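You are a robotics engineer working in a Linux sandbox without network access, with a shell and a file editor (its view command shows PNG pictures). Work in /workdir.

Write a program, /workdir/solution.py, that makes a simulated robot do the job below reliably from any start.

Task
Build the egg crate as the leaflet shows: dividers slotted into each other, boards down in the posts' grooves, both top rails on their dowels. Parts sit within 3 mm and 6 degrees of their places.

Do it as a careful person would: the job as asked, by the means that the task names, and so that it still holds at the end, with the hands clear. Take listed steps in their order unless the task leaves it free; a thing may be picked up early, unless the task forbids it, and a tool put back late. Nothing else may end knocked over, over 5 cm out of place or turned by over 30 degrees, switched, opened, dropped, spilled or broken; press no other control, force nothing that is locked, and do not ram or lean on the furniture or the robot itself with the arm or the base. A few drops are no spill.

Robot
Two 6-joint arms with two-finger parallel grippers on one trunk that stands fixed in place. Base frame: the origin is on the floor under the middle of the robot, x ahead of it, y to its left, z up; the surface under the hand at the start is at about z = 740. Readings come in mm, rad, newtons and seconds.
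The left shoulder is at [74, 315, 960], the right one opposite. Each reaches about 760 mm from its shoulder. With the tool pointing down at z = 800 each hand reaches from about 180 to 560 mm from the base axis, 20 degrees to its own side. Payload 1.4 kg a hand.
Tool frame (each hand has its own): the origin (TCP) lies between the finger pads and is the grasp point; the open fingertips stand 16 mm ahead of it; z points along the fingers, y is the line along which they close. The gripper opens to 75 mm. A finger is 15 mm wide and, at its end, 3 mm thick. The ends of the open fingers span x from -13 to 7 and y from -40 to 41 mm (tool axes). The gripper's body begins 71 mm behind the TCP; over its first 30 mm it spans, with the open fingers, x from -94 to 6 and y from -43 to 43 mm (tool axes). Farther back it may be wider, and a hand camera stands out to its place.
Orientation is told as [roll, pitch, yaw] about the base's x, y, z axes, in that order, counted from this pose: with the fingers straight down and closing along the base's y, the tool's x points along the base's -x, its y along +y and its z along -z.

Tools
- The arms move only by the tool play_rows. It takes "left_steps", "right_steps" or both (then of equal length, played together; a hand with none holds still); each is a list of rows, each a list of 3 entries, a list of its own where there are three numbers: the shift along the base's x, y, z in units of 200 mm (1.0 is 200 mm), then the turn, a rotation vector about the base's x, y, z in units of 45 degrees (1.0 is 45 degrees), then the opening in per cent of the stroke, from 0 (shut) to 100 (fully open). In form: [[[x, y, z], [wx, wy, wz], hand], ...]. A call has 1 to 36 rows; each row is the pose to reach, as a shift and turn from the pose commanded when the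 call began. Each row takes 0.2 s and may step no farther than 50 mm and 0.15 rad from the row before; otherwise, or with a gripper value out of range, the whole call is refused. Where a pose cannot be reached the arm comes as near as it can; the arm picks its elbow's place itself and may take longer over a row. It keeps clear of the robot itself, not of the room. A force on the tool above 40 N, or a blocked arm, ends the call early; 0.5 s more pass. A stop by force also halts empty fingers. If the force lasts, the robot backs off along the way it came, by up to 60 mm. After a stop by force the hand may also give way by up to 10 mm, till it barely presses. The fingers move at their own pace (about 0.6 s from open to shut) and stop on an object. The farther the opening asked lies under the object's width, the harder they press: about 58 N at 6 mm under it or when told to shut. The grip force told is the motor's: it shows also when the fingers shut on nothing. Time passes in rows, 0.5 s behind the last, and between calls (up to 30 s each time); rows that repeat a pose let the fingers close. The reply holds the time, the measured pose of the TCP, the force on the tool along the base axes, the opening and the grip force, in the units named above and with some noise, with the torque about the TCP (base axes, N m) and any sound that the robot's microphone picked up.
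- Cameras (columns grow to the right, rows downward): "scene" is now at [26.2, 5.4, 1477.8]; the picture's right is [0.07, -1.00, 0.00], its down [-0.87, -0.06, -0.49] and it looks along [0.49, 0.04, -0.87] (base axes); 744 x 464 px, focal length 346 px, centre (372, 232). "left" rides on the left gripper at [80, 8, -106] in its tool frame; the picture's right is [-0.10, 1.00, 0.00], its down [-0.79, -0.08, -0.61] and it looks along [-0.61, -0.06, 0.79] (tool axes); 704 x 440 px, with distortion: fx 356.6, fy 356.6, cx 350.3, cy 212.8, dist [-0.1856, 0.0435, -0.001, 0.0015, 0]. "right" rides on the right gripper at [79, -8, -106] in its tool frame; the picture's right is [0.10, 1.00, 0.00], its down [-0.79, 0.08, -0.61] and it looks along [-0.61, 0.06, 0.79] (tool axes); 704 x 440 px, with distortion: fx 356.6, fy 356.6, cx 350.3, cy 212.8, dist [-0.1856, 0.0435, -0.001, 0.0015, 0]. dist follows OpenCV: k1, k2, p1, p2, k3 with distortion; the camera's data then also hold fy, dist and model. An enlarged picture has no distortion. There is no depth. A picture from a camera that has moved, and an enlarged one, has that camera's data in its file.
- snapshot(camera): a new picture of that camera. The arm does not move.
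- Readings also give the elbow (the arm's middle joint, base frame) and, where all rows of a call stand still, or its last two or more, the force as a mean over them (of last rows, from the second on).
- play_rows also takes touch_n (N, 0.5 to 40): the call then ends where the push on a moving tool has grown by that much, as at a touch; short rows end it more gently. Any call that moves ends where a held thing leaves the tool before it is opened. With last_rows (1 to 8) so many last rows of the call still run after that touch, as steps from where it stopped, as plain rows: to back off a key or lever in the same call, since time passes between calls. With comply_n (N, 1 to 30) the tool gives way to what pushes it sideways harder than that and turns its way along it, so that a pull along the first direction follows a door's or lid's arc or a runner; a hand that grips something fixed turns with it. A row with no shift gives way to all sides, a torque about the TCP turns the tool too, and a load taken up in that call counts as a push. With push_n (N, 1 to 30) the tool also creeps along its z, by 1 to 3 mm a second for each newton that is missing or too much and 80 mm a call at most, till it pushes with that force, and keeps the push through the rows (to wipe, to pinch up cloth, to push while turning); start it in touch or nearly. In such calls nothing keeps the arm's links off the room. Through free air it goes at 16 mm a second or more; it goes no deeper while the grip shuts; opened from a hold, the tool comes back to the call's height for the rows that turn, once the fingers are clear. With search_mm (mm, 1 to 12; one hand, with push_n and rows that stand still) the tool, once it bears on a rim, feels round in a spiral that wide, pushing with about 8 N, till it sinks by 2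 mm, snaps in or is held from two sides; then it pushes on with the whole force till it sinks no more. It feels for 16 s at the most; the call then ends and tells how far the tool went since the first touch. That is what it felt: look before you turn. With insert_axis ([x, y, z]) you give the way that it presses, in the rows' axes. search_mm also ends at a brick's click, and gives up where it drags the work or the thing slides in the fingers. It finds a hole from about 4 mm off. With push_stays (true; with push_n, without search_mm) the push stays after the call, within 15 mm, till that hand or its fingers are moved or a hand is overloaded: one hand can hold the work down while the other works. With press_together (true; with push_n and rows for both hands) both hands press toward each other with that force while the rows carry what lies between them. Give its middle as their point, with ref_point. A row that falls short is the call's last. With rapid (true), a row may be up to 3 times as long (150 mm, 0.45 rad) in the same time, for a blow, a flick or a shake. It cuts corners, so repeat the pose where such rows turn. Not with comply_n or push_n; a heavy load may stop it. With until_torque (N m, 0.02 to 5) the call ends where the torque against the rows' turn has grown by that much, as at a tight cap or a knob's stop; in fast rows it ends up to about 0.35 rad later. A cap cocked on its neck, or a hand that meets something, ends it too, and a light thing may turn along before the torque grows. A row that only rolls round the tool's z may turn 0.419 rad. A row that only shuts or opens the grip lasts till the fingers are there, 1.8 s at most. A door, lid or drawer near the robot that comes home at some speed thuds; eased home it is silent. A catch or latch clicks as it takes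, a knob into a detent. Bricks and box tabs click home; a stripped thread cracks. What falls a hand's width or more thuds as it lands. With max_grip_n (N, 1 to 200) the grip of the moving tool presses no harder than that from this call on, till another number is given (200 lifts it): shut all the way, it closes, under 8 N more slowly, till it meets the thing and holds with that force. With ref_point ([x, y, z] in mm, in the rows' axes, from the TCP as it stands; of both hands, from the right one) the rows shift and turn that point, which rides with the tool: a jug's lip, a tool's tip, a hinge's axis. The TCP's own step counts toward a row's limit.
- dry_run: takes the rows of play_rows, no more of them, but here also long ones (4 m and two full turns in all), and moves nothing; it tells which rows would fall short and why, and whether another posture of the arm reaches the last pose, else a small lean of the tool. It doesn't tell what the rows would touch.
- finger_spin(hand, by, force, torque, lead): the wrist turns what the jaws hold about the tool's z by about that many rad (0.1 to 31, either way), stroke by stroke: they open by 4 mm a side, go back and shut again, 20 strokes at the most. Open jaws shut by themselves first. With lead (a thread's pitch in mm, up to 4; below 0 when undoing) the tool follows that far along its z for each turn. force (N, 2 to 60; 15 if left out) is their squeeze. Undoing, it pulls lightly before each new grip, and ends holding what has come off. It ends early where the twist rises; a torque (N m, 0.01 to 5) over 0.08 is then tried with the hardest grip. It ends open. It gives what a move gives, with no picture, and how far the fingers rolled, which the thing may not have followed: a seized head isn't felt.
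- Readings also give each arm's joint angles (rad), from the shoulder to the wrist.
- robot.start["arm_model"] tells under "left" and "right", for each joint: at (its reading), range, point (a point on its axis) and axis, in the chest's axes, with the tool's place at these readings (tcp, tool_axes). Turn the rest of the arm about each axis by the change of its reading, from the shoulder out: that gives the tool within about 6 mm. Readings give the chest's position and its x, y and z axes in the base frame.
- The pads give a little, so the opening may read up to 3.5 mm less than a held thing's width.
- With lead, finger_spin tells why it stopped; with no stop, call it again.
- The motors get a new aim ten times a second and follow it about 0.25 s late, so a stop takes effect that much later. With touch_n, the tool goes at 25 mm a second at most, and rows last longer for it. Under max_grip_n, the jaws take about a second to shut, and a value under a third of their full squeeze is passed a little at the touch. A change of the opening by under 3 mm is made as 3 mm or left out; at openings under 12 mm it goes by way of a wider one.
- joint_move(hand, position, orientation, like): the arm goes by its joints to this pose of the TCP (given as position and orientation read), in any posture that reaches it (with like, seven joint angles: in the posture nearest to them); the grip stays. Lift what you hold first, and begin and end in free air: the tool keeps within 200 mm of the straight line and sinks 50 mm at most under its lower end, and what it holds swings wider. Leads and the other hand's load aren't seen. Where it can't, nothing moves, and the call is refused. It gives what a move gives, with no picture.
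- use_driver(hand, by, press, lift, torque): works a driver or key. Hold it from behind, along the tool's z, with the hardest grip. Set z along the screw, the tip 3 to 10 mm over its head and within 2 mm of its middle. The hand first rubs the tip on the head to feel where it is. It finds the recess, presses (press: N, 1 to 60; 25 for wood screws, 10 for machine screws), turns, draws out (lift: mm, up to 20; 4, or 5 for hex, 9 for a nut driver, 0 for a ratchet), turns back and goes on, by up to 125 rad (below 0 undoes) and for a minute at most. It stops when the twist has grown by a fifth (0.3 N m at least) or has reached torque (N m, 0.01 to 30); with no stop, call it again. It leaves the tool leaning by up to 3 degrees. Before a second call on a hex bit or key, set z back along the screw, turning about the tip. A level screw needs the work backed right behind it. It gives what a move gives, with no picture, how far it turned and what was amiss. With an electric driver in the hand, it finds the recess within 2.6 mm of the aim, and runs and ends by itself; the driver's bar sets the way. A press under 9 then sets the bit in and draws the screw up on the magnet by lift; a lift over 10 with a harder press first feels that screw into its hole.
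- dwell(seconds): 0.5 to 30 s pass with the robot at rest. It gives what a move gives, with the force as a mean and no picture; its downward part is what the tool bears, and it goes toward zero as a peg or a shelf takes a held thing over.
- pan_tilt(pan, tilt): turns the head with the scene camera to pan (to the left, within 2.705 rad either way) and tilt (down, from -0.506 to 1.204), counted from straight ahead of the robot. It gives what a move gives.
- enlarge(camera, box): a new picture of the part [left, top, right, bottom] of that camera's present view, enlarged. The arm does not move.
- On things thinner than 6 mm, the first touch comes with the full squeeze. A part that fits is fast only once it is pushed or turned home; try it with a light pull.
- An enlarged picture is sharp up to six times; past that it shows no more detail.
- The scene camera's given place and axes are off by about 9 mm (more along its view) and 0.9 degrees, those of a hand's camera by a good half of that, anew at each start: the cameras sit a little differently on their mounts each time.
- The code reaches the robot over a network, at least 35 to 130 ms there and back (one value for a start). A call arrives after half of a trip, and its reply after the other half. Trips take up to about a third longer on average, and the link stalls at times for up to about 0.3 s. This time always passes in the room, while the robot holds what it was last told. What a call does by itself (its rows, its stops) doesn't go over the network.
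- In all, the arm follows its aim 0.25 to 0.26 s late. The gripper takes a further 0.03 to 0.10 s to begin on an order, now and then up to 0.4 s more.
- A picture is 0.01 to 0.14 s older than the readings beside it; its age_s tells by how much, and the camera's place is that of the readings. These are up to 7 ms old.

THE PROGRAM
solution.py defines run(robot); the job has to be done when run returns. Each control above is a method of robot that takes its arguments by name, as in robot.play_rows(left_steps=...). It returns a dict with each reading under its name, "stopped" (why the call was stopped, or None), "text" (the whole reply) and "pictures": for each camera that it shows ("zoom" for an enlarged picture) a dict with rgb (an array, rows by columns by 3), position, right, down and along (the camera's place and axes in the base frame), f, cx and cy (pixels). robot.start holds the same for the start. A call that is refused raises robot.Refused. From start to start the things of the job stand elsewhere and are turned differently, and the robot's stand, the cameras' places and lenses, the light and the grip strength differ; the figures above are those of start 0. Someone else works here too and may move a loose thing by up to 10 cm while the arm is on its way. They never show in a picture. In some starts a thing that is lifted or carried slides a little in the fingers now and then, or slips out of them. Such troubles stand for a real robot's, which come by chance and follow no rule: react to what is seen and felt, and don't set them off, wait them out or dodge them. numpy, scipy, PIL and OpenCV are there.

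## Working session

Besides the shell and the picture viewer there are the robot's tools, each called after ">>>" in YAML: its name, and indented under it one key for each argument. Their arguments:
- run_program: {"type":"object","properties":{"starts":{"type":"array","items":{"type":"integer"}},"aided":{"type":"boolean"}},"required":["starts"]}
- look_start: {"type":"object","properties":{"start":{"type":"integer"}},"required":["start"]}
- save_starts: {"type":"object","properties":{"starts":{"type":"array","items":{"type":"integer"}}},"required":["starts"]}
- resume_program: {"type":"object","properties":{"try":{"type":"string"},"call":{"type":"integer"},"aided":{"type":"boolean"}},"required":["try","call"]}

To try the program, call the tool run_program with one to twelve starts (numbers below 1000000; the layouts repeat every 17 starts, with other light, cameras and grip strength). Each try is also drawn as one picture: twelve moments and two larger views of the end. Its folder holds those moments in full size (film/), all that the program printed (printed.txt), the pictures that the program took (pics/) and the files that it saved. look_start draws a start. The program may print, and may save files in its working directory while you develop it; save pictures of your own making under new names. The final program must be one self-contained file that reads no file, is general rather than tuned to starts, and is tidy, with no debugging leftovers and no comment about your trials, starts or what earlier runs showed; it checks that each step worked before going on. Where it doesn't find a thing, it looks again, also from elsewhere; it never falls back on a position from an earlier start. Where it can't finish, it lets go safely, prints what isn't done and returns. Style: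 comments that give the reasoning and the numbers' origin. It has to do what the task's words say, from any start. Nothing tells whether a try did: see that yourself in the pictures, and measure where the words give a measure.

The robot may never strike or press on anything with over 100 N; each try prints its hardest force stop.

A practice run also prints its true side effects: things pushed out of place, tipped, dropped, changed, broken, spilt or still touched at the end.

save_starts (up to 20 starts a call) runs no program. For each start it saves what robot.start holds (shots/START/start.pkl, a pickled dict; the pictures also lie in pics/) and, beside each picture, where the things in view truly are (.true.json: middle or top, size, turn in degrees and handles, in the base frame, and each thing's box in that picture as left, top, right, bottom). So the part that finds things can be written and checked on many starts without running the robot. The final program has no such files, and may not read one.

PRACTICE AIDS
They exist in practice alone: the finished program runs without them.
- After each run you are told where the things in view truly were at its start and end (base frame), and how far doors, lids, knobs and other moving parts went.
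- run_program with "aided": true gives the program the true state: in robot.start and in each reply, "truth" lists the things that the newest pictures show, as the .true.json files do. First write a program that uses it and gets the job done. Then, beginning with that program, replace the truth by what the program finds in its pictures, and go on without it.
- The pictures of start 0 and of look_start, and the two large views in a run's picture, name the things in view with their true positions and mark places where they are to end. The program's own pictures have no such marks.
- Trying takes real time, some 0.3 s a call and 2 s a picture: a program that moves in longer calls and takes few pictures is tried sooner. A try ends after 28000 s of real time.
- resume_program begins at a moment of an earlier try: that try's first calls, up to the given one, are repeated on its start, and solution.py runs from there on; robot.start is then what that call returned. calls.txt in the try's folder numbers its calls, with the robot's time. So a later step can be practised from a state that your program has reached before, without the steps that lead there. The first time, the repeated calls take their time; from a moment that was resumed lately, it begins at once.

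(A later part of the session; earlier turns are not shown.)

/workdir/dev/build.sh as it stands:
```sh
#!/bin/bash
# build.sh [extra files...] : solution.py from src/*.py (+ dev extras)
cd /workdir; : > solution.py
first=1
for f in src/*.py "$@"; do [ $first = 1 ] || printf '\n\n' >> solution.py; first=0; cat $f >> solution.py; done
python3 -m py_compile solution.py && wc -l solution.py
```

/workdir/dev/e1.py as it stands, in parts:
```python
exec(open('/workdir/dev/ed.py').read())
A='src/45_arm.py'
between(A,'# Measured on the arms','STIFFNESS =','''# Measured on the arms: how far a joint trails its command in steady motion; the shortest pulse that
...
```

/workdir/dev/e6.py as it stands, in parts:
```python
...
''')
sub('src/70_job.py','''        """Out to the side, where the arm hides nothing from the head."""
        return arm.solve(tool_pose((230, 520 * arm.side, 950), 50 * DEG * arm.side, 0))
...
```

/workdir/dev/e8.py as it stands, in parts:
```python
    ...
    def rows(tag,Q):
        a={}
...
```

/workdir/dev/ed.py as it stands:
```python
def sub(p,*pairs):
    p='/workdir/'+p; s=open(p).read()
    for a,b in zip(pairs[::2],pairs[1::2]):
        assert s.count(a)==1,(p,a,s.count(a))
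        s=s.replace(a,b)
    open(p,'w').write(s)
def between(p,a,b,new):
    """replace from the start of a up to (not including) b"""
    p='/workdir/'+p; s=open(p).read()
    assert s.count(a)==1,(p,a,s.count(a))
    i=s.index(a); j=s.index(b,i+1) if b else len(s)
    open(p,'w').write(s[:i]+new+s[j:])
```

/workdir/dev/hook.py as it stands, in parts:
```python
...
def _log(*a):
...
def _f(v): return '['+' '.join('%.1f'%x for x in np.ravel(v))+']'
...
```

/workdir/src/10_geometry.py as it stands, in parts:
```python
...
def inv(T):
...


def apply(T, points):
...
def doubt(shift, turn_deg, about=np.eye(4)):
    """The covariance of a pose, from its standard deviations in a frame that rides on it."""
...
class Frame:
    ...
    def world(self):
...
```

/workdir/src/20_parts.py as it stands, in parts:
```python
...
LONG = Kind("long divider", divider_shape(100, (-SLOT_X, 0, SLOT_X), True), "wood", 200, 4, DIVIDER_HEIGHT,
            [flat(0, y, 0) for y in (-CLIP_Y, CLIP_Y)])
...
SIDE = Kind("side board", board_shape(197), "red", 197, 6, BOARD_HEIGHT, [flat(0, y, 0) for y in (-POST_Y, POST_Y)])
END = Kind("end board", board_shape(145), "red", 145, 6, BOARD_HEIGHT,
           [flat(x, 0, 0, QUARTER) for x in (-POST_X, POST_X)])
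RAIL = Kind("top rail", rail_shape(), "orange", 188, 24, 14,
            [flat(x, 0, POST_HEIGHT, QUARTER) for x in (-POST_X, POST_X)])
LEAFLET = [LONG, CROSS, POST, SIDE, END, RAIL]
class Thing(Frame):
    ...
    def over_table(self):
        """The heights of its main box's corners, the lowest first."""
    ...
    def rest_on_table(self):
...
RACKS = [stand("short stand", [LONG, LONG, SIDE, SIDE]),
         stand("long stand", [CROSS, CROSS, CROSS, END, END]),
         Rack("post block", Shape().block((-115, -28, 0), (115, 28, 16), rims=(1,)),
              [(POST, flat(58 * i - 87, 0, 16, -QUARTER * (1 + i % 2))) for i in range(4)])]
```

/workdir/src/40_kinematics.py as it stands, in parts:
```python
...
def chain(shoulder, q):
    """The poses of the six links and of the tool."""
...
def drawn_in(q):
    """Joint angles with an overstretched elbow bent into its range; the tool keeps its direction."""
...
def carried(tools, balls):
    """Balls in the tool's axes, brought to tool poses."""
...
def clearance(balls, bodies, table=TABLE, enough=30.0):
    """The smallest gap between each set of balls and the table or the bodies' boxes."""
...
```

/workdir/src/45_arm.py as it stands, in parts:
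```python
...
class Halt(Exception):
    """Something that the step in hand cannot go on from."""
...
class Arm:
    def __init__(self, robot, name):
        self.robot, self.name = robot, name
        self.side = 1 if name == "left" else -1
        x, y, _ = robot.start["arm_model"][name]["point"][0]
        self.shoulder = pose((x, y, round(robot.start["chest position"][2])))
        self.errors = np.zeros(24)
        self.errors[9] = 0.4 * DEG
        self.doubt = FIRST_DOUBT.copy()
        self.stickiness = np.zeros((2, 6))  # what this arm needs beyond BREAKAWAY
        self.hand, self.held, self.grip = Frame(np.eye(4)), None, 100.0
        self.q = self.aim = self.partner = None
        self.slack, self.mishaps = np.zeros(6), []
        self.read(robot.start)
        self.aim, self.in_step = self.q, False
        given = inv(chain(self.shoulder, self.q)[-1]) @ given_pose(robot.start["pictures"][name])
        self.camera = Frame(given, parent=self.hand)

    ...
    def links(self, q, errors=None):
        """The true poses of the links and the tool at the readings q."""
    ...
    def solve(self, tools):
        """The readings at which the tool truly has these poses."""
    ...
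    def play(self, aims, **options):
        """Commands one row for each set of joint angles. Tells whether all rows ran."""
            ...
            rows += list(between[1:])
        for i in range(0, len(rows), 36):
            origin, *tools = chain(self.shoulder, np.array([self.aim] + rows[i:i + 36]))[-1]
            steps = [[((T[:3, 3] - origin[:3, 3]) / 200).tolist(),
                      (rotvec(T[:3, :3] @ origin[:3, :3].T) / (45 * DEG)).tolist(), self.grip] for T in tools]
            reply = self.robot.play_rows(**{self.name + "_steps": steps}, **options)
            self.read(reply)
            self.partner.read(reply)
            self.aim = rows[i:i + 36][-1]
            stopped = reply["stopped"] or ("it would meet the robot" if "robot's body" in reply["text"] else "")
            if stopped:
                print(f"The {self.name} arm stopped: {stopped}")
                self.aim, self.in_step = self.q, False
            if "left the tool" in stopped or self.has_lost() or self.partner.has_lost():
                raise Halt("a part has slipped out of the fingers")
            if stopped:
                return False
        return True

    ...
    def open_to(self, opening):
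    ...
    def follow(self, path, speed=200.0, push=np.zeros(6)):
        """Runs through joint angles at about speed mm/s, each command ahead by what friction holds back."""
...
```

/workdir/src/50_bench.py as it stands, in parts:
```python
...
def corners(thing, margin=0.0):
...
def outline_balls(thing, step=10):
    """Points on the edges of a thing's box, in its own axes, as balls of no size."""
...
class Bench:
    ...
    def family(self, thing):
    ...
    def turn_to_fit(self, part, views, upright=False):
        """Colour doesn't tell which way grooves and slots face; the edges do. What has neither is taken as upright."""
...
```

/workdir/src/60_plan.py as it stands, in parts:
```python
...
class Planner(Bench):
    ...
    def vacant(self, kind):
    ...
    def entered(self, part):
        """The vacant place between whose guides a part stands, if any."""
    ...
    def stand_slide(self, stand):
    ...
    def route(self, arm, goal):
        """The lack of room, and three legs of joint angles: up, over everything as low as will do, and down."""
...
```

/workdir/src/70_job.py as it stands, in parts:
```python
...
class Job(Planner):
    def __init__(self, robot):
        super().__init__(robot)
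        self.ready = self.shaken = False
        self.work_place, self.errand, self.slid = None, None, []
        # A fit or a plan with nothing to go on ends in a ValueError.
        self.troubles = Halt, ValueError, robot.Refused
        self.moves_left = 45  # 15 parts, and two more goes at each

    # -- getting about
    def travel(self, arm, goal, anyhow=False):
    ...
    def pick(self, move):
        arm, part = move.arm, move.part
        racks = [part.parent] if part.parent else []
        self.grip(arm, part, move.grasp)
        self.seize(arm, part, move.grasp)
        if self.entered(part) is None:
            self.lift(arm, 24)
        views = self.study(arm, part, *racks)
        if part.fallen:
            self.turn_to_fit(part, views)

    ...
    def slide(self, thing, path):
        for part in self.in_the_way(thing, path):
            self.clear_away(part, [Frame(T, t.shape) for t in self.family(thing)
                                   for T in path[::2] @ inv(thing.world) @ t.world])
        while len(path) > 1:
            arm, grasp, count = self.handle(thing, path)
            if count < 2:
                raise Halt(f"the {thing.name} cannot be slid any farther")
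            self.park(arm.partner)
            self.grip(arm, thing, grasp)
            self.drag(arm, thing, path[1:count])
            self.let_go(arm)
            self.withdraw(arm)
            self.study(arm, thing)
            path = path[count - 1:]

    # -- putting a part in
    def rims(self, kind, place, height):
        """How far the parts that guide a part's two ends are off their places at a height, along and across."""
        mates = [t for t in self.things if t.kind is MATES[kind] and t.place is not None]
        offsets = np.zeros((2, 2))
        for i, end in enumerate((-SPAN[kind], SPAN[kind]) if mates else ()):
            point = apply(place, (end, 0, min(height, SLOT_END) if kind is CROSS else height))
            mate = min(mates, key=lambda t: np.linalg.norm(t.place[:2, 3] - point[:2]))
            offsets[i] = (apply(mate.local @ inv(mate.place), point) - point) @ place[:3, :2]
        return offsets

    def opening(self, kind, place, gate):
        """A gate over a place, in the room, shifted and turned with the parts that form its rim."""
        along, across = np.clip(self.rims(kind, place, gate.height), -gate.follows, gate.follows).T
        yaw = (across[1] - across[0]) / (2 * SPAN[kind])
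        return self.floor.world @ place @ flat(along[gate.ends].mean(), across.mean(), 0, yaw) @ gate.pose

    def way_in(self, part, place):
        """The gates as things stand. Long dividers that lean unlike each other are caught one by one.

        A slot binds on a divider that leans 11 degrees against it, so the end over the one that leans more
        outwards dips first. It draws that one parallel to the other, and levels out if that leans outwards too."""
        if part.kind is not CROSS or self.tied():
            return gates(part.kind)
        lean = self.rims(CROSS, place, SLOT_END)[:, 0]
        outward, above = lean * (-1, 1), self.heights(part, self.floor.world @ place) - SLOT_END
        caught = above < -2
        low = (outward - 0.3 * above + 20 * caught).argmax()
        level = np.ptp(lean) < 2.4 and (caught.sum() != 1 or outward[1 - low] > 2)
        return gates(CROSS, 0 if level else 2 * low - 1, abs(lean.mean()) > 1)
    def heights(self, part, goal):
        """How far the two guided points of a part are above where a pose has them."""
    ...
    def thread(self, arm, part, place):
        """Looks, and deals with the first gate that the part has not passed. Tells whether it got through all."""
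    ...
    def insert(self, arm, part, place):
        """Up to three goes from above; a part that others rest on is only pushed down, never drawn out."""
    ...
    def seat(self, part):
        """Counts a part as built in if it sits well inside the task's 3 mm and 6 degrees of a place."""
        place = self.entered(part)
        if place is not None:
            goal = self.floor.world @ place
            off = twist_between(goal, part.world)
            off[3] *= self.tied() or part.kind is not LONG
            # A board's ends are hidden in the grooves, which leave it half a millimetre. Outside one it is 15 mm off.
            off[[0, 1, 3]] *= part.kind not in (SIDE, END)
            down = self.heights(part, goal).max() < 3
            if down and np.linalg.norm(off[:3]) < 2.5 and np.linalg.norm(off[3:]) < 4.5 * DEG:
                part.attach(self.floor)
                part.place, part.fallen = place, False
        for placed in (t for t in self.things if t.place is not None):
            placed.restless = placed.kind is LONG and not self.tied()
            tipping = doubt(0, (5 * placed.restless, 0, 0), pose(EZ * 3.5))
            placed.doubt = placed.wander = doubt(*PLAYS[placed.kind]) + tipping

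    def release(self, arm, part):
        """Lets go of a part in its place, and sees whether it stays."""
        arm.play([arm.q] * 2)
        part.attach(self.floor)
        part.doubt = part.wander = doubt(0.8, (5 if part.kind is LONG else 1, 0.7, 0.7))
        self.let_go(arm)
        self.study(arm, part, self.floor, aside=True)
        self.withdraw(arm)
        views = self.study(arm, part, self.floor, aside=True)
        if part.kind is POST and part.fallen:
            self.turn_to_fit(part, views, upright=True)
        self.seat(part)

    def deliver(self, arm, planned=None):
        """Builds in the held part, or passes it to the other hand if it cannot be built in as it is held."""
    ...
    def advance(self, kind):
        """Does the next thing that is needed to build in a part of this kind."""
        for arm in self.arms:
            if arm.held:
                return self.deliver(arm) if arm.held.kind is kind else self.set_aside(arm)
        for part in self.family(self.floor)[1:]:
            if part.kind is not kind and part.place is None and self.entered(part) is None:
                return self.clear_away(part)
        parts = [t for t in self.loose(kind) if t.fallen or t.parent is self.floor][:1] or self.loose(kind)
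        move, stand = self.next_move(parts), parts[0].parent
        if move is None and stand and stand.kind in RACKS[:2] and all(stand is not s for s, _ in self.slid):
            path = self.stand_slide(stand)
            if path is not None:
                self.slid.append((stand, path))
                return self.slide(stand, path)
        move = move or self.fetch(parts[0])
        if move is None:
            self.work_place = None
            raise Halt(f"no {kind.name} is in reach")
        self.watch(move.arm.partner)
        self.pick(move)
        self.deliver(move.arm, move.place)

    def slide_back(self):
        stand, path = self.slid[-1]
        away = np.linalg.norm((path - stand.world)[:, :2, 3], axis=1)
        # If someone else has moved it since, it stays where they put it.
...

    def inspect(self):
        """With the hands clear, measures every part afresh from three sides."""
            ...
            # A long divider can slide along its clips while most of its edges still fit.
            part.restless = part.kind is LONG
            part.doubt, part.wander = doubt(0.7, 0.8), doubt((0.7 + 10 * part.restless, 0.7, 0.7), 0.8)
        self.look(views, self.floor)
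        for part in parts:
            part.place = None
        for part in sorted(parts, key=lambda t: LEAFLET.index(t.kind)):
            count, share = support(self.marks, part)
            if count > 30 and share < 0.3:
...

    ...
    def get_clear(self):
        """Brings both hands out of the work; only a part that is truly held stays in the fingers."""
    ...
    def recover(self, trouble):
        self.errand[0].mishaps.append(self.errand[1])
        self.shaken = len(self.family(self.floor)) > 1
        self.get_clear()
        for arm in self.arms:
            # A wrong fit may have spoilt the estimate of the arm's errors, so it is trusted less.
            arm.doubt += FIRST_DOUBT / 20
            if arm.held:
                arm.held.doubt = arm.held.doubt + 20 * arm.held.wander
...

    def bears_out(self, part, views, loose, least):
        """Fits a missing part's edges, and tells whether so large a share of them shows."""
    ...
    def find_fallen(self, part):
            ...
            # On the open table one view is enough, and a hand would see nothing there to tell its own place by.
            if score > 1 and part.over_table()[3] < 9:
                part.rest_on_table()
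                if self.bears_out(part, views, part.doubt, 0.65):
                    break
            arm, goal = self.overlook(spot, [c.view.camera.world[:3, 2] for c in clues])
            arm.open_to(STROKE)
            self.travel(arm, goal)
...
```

```bash
cd /workdir; cat > /tmp/e.py <<'E'
import sys; sys.path.insert(0,'dev')
from ed import *
sub('src/45_arm.py',
'''            self.aim = rows[i:i + 36][-1]
''','''            self.aim = rows[i:i + 36][-1]
            self.in_step &= "out of reach" not in reply["text"]
''',
'''                self.aim, self.in_step = self.q, False
            if "left''','''                # A stop sets the commands of both arms to where they are.
                for arm in (self, self.partner):
                    arm.aim, arm.in_step = arm.q, False
            if "left''')
sub('src/70_job.py',
'''        self.work_place, self.errand, self.slid = None, None, []
''','''        self.work_place, self.errand, self.slid = None, None, {}
''',
'''        self.moves_left = 45  # 15 parts, and two more goes at each
''','''        self.moves_left, self.slides_left = 45, 6  # 15 parts and 2 stands, and two more goes at each
''',
'''            path = path[count - 1:]

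''','''            path = path[count - 1:]

    def rest_of(self, stand, path):
        """What is left of a stand's path; nothing if someone else has moved it off that."""
        rim = apply(inv(stand.world), corners(stand))
        away = np.array([np.abs(apply(T, rim) - corners(stand)).max() for T in path])
        return path[away.argmin():] if away.min() < 35 else path[:0]

    def bring_in(self, stand):
        """Slides a stand into reach, or on from where a mishap has left it. Tells whether there was a way to go."""
        path = self.rest_of(stand, self.slid[stand]) if stand in self.slid else []
        if not len(path):
            path = self.stand_slide(stand)
            if path is None:
                return False
            self.slid[stand] = path
        if len(path) < 2 or not self.slides_left:
            return False
        self.slides_left -= 1
        self.slide(stand, path)
        return True

    def slide_back(self):
        """A stand that someone else has moved since stays where they put it."""
        stand = list(self.slid)[-1]
        path = self.rest_of(stand, self.slid[stand][::-1])
        if len(path) > 1:
            self.slide(stand, path)
        del self.slid[stand]

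''',
'''        if move is None and stand and stand.kind in RACKS[:2] and all(stand is not s for s, _ in self.slid):
            path = self.stand_slide(stand)
            if path is not None:
                self.slid.append((stand, path))
                return self.slide(stand, path)
''','''        if move is None and stand and stand.kind in RACKS[:2] and self.bring_in(stand):
            return
''',
'''            if self.entered(part) is None:
                self.travel(arm, arm.solve(start @ inv(part.local)))
            if self.thread(arm, part, place) or buried and self.entered(part) is not None:
                return
''','''            fresh = self.entered(part) is None
            if fresh:
                self.travel(arm, arm.solve(start @ inv(part.local)))
            if self.thread(arm, part, place):
                return
            # Past the hand a board's tilt shows to 2 degrees only, so near home it is let go and measured afresh.
            nearly = fresh and kind in (SIDE, END) and self.heights(part, self.floor.world @ place).max() < 10
            if (buried or nearly) and self.entered(part) is not None:
                return
''',
'''            down = self.heights(part, goal).max() < 3
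''','''            # Under both rails little of a board shows, and it has only 2 mm of room.
            capped = part.kind in (SIDE, END) and not self.vacant(RAIL)
            off[2] *= not capped
            down = self.heights(part, goal).max() < 3 + 3 * capped
''',
'''            self.turn_to_fit(part, views, upright=True)
        self.seat(part)
''','''            self.turn_to_fit(part, views, upright=True)
        self.seat(part)
        self.shaken = part.place is None
''',
'''            part.restless = part.kind is LONG
            part.doubt, part.wander = doubt(0.7, 0.8), doubt((0.7 + 10 * part.restless, 0.7, 0.7), 0.8)
''','''            part.restless = part.kind is LONG or part.place is None
            part.doubt = doubt(0.7, 0.8) if part.place is not None else doubt(2, 2)
            part.wander = doubt((10 if part.kind is LONG else 0.7, 0.7, 0.7), 0.8)
''',
'''        for part in sorted(parts, key=lambda t: LEAFLET.index(t.kind)):
''','''        for part in sorted(parts, key=lambda t: -LEAFLET.index(t.kind)):
''',
'''        self.shaken = len(self.family(self.floor)) > 1
        self.get_clear()
''','''        self.shaken = len(self.family(self.floor)) > 1
        for arm in self.arms:
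            # Pulses against a contact have taught nothing about the joints' friction.
            arm.stickiness, arm.in_step = np.zeros((2, 6)), False
        self.get_clear()
''',
'''            if score > 1 and part.over_table()[3] < 9:
                part.rest_on_table()
                if self.bears_out(part, views, part.doubt, 0.65):
                    break
''','''            if score > 1 and part.over_table()[3] < 9:
                part.rest_on_table()
                free = clearance(carried(part.world, outline_balls(part)), self.things, table=0) > 0
                if free and self.bears_out(part, views, part.doubt, 0.65):
                    break
''')
between('src/70_job.py','''    def slide_back(self):
        stand, path''','    def inspect','')
E
python3 /tmp/e.py && grep -n "slid\b" dev/*.py | head; grep -n "def inspect" -A22 src/70_job.py
```

```text
dev/e4.py:15:        self.ready, self.work_place, self.slid = False, None, []
dev/e4.py:198:        if move is None and stand and stand.kind in RACKS[:2] and all(stand is not s for s, _ in self.slid):
dev/e4.py:199:            self.slid.append((stand, self.stand_slide(stand)))
dev/e4.py:200:            return self.slide(*self.slid[-1])
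dev/e4.py:209:        stand, path = self.slid[-1]
dev/e4.py:214:        self.slid.pop()
dev/e4.py:245:            elif self.slid:
470:    def inspect(self):
471-        """With the hands clear, measures every part afresh from three sides."""
472-        for arm in self.arms:
473-            self.watch(arm)
474-        parts = self.family(self.floor)[1:]
475-        views = [self.view(arm, corners(self.floor, 40)) for arm in (None, *self.arms)]
476-        for part in parts:
477-            # A long divider can slide along its clips while most of its edges still fit.
478-            part.restless = part.kind is LONG or part.place is None
479-            part.doubt = doubt(0.7, 0.8) if part.place is not None else doubt(2, 2)
480-            part.wander = doubt((10 if part.kind is LONG else 0.7, 0.7, 0.7), 0.8)
481-        self.look(views, self.floor)
482-        for part in parts:
483-            part.place = None
484-        for part in sorted(parts, key=lambda t: -LEAFLET.index(t.kind)):
485-            count, share = support(self.marks, part)
486-            if count > 30 and share < 0.3:
487-                self.lose(part)
488-            else:
489-                self.seat(part)
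490-        self.shaken = False
491-
492-    def undone(self):
```

```bash
cd /workdir; cat > dev/drop.py <<'E'
# ---- development only: opens the fingers on the way, to practise the recovery
DROPS = 2
_travel,_dropped=Job.travel,[]
def _travel_drop(self,arm,goal,**k):
    if 'rng' not in _S:
        _S['rng']=np.random.default_rng(int(abs(self.robot.start['left_position'][0])*1000)); _S['when']=_S['rng'].permutation(15)[:DROPS]
    rng=_S['rng']; part=arm.held
    if part is None or part in _dropped or _sys._getframe(1).f_code.co_name not in('insert','put_down','hand_over'): return _travel(self,arm,goal,**k)
    _dropped.append(part)
    if len(_dropped)-1 not in _S['when']: return _travel(self,arm,goal,**k)
    path=np.vstack([arm.q]+self.route(arm,drawn_in(goal))[1]); P=chain(arm.shoulder,path)[-1][:,:3,3]
    way=np.r_[0,np.cumsum(np.linalg.norm(np.diff(P,axis=0),axis=1))]; n=max(2,np.searchsorted(way,rng.uniform(50,130)))
    self.errand=arm,arm.links(goal)[-1]
    arm.follow(path[1:n+1]); _log('INDUCED DROP',part.name,_f(part.world[:3,3]))
    arm.held=None; arm.open_to(arm.width+16); arm.play([arm.q]*2); arm.held=part; arm.open_to(0); arm.play([arm.q]*3)
    raise Halt('induced drop did not fall')
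Job.travel=_travel_drop
E
dev/build.sh dev/hook.py dev/drop.py; export OMP_NUM_THREADS=1; cat dev/t17.py | head -40; grep -h "left the tool" runs/0*/log.txt | cut -c1-20,80-170
```

```text
2860 solution.py
exec(open('/workdir/dev/base.py').read())
class R: Refused=KeyError
def bench(i):
    r=R(); r.start=pickle.load(open(f'/workdir/shots/{i}/start.pkl','rb')); b=Job(r)
    b.things=layout(i); b.floor=[t for t in b.things if t.kind is FLOOR][0]
    for a in b.arms: a.errors[:]=0; a.errors[12]=float(__import__("os").environ.get("SH",0))
    p=r.start['pictures']['scene']; v=View(p,Frame(given_pose(p))); b.open_table=Survey(v).open_table(b.things)
    for a in b.arms: go(b,a,b.rest_angles(a),False)
    return b
def go(b,a,q,plan=True):
    if plan:
        pass
    a.q=q; a.hand.local=a.links(q)[-1]
def fmt(T): return '(%d,%d,%d)'%(T[0,3],T[1,3],yaw_of(T)/DEG)
# a kinematic stand-in for the robot
def _follow(a,path,*k,**kw): a.q=np.array(path[-1]); a.hand.local=a.links(a.q)[-1]; return True
Arm.follow=_follow; Arm.play=lambda a,aims,**k:True; Arm.synchronise=lambda a:None; Arm.settle=lambda a,goal,*k:(_follow(a,[a.solve(goal)]),0)[1]
def _open(a,o): a.width=min(o,75) if o else a.last
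Arm.open_to=_open
Job.view=lambda *a,**k:None; Job.look=lambda *a,**k:None; Job.turn_to_fit=lambda *a,**k:None; Job.inspect=lambda s:None
_grip=Job.grip
def grip(s,arm,t,g,*a):
    arm.last=g.width-1; _grip(s,arm,t,g,*a); slant=np.linalg.norm(rotvec((inv(g.hold)@g.take)[:3,:3]))/DEG
    print(' %s:%s%.1f%s'%(t.name[:2],arm.name[0],g.cost,'/%.0f'%slant if slant>1 else ''),end='')
Job.grip=grip
_ins=Job.insert
def ins(s,arm,part,place): _ins(s,arm,part,place); print("e%d"%(arm.q[2]/DEG) if arm.q[2]<-30*DEG else "",end="")
Job.insert=ins
def drag(s,arm,t,path): hold=inv(t.world)@arm.hand.world; t.local=path[-1]; _follow(arm,[arm.solve(t.world@hold)]); print(fmt(t.world),end='')
Job.drag=drag
Job.thread=lambda s,arm,part,place:_follow(arm,[arm.solve(s.floor.world@place@inv(part.local))])
_ho=Job.hand_over
def ho(s,m): print(' HO',end=''); _ho(s,m)
Job.hand_over=ho
if __name__=='__main__':
  for i in map(int,sys.argv[1:]):
    b=bench(i); t0=time.time(); print(i,end='')
    try: b.build()
    except Halt as e: print('  HALT',e)
    print(' left',len(b.undone()),'t %.1f'%(time.time()-t0),flush=True)
1311 1356.8    STOPPf: [1.571, -2.618] stopped in row 6 (right hand): the held thing left the tool; the command
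 405  491.3      STO of: [2.094, -2.094] stopped in row 5 (right hand): the held thing left the tool; the comma
1019 1190.1    STOPP: [2.967, -1.222] stopped in row 7 (left hand): the held thing left the tool; the commanded
  72  108.9    STOPP: [1.222, -3.142] stopped in row 6 (left hand): the held thing left the tool; the commanded
```

```bash
cd /workdir; export OMP_NUM_THREADS=1; (timeout 500 python3 dev/t17.py 6 7 0 > /tmp/a.txt 2>&1 &  timeout 500 python3 dev/t17.py 11 13 15 > /tmp/b.txt 2>&1; wait); cut -c1-400 /tmp/a.txt /tmp/b.txt
```

```text
6 to:l1.0 to:r0.9 fl:l0.1(360,0,-90) lo:l0.3 lo:l0.3 cr:r0.3 cr:r2.0/3 to:r0.9 lo:r0.9(422,-261,-73) cr:r0.1 po:l1.0 po:l0.0 po:l0.3 po:l0.3 si:l0.3 si:l0.8 en:r0.5 en:r0.0 to:l0.0 to:r0.0 lo:r0.9(602,-201,-73) left 0 t 25.5
7 fl:l0.0(340,20,-179) lo:l0.3 lo:l0.3 cr:r0.3 cr:r0.3 cr:r0.1 po:l0.1 po:l0.0 po:l0.1 po:l0.8 si:l0.3 si:l0.6 en:r0.8 en:r0.0 to:r0.5 to:r3.8/14 left 0 t 16.7
0 to:r1.0 fl:r0.3(460,0,135) lo:l0.6 lo:l0.4 cr:r0.5 cr:r0.5 cr:r0.3 po:l1.3 po:l1.6 po:l0.5 po:l1.3 si:l0.8 si:l0.6 en:r2.3/3 to:r1.1 lo:r0.0(432,-290,-81) en:r0.5 to:r0.5 to:r0.3 lo:r0.0(512,-250,-81) left 0 t 21.5
11 to:r0.9 fl:r0.0(360,0,90) lo:l0.3 lo:l0.3 cr:r0.3 cr:r0.3 cr:r1.3 po:l0.3 po:l0.0 po:l1.0 po:l0.1 si:l0.8 si:l0.3 to:r0.9 lo:r0.6(431,-277,-71) en:r0.0 en:r0.8 to:r0.0 to:r0.5 lo:r0.6(591,-317,-71) left 0 t 22.4
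13 to:r0.9 fl:l0.0(440,40,135) lo:l0.4 lo:l0.3 cr:r0.5 cr:r0.5 cr:r0.5 po:l1.0 po:l0.8 po:l0.5 po:l1.0 si:l0.6 si:l0.4 en:r0.5 lo:r0.0(420,-241,-83) en:r0.8 to:r0.5 to:r6.5/35 lo:r0.0(500,-221,-83) left 0 t 22.1
15 fl:l0.0(340,20,0) lo:l0.3 lo:l0.3 cr:r0.3 cr:r0.1 cr:r0.3 po:l0.8 po:l0.8 po:l0.3 po:l0.1 si:l0.4 si:l0.3 en:r0.1 en:r0.8 to:r3.8/14 to:r0.5 left 0 t 17.2
```

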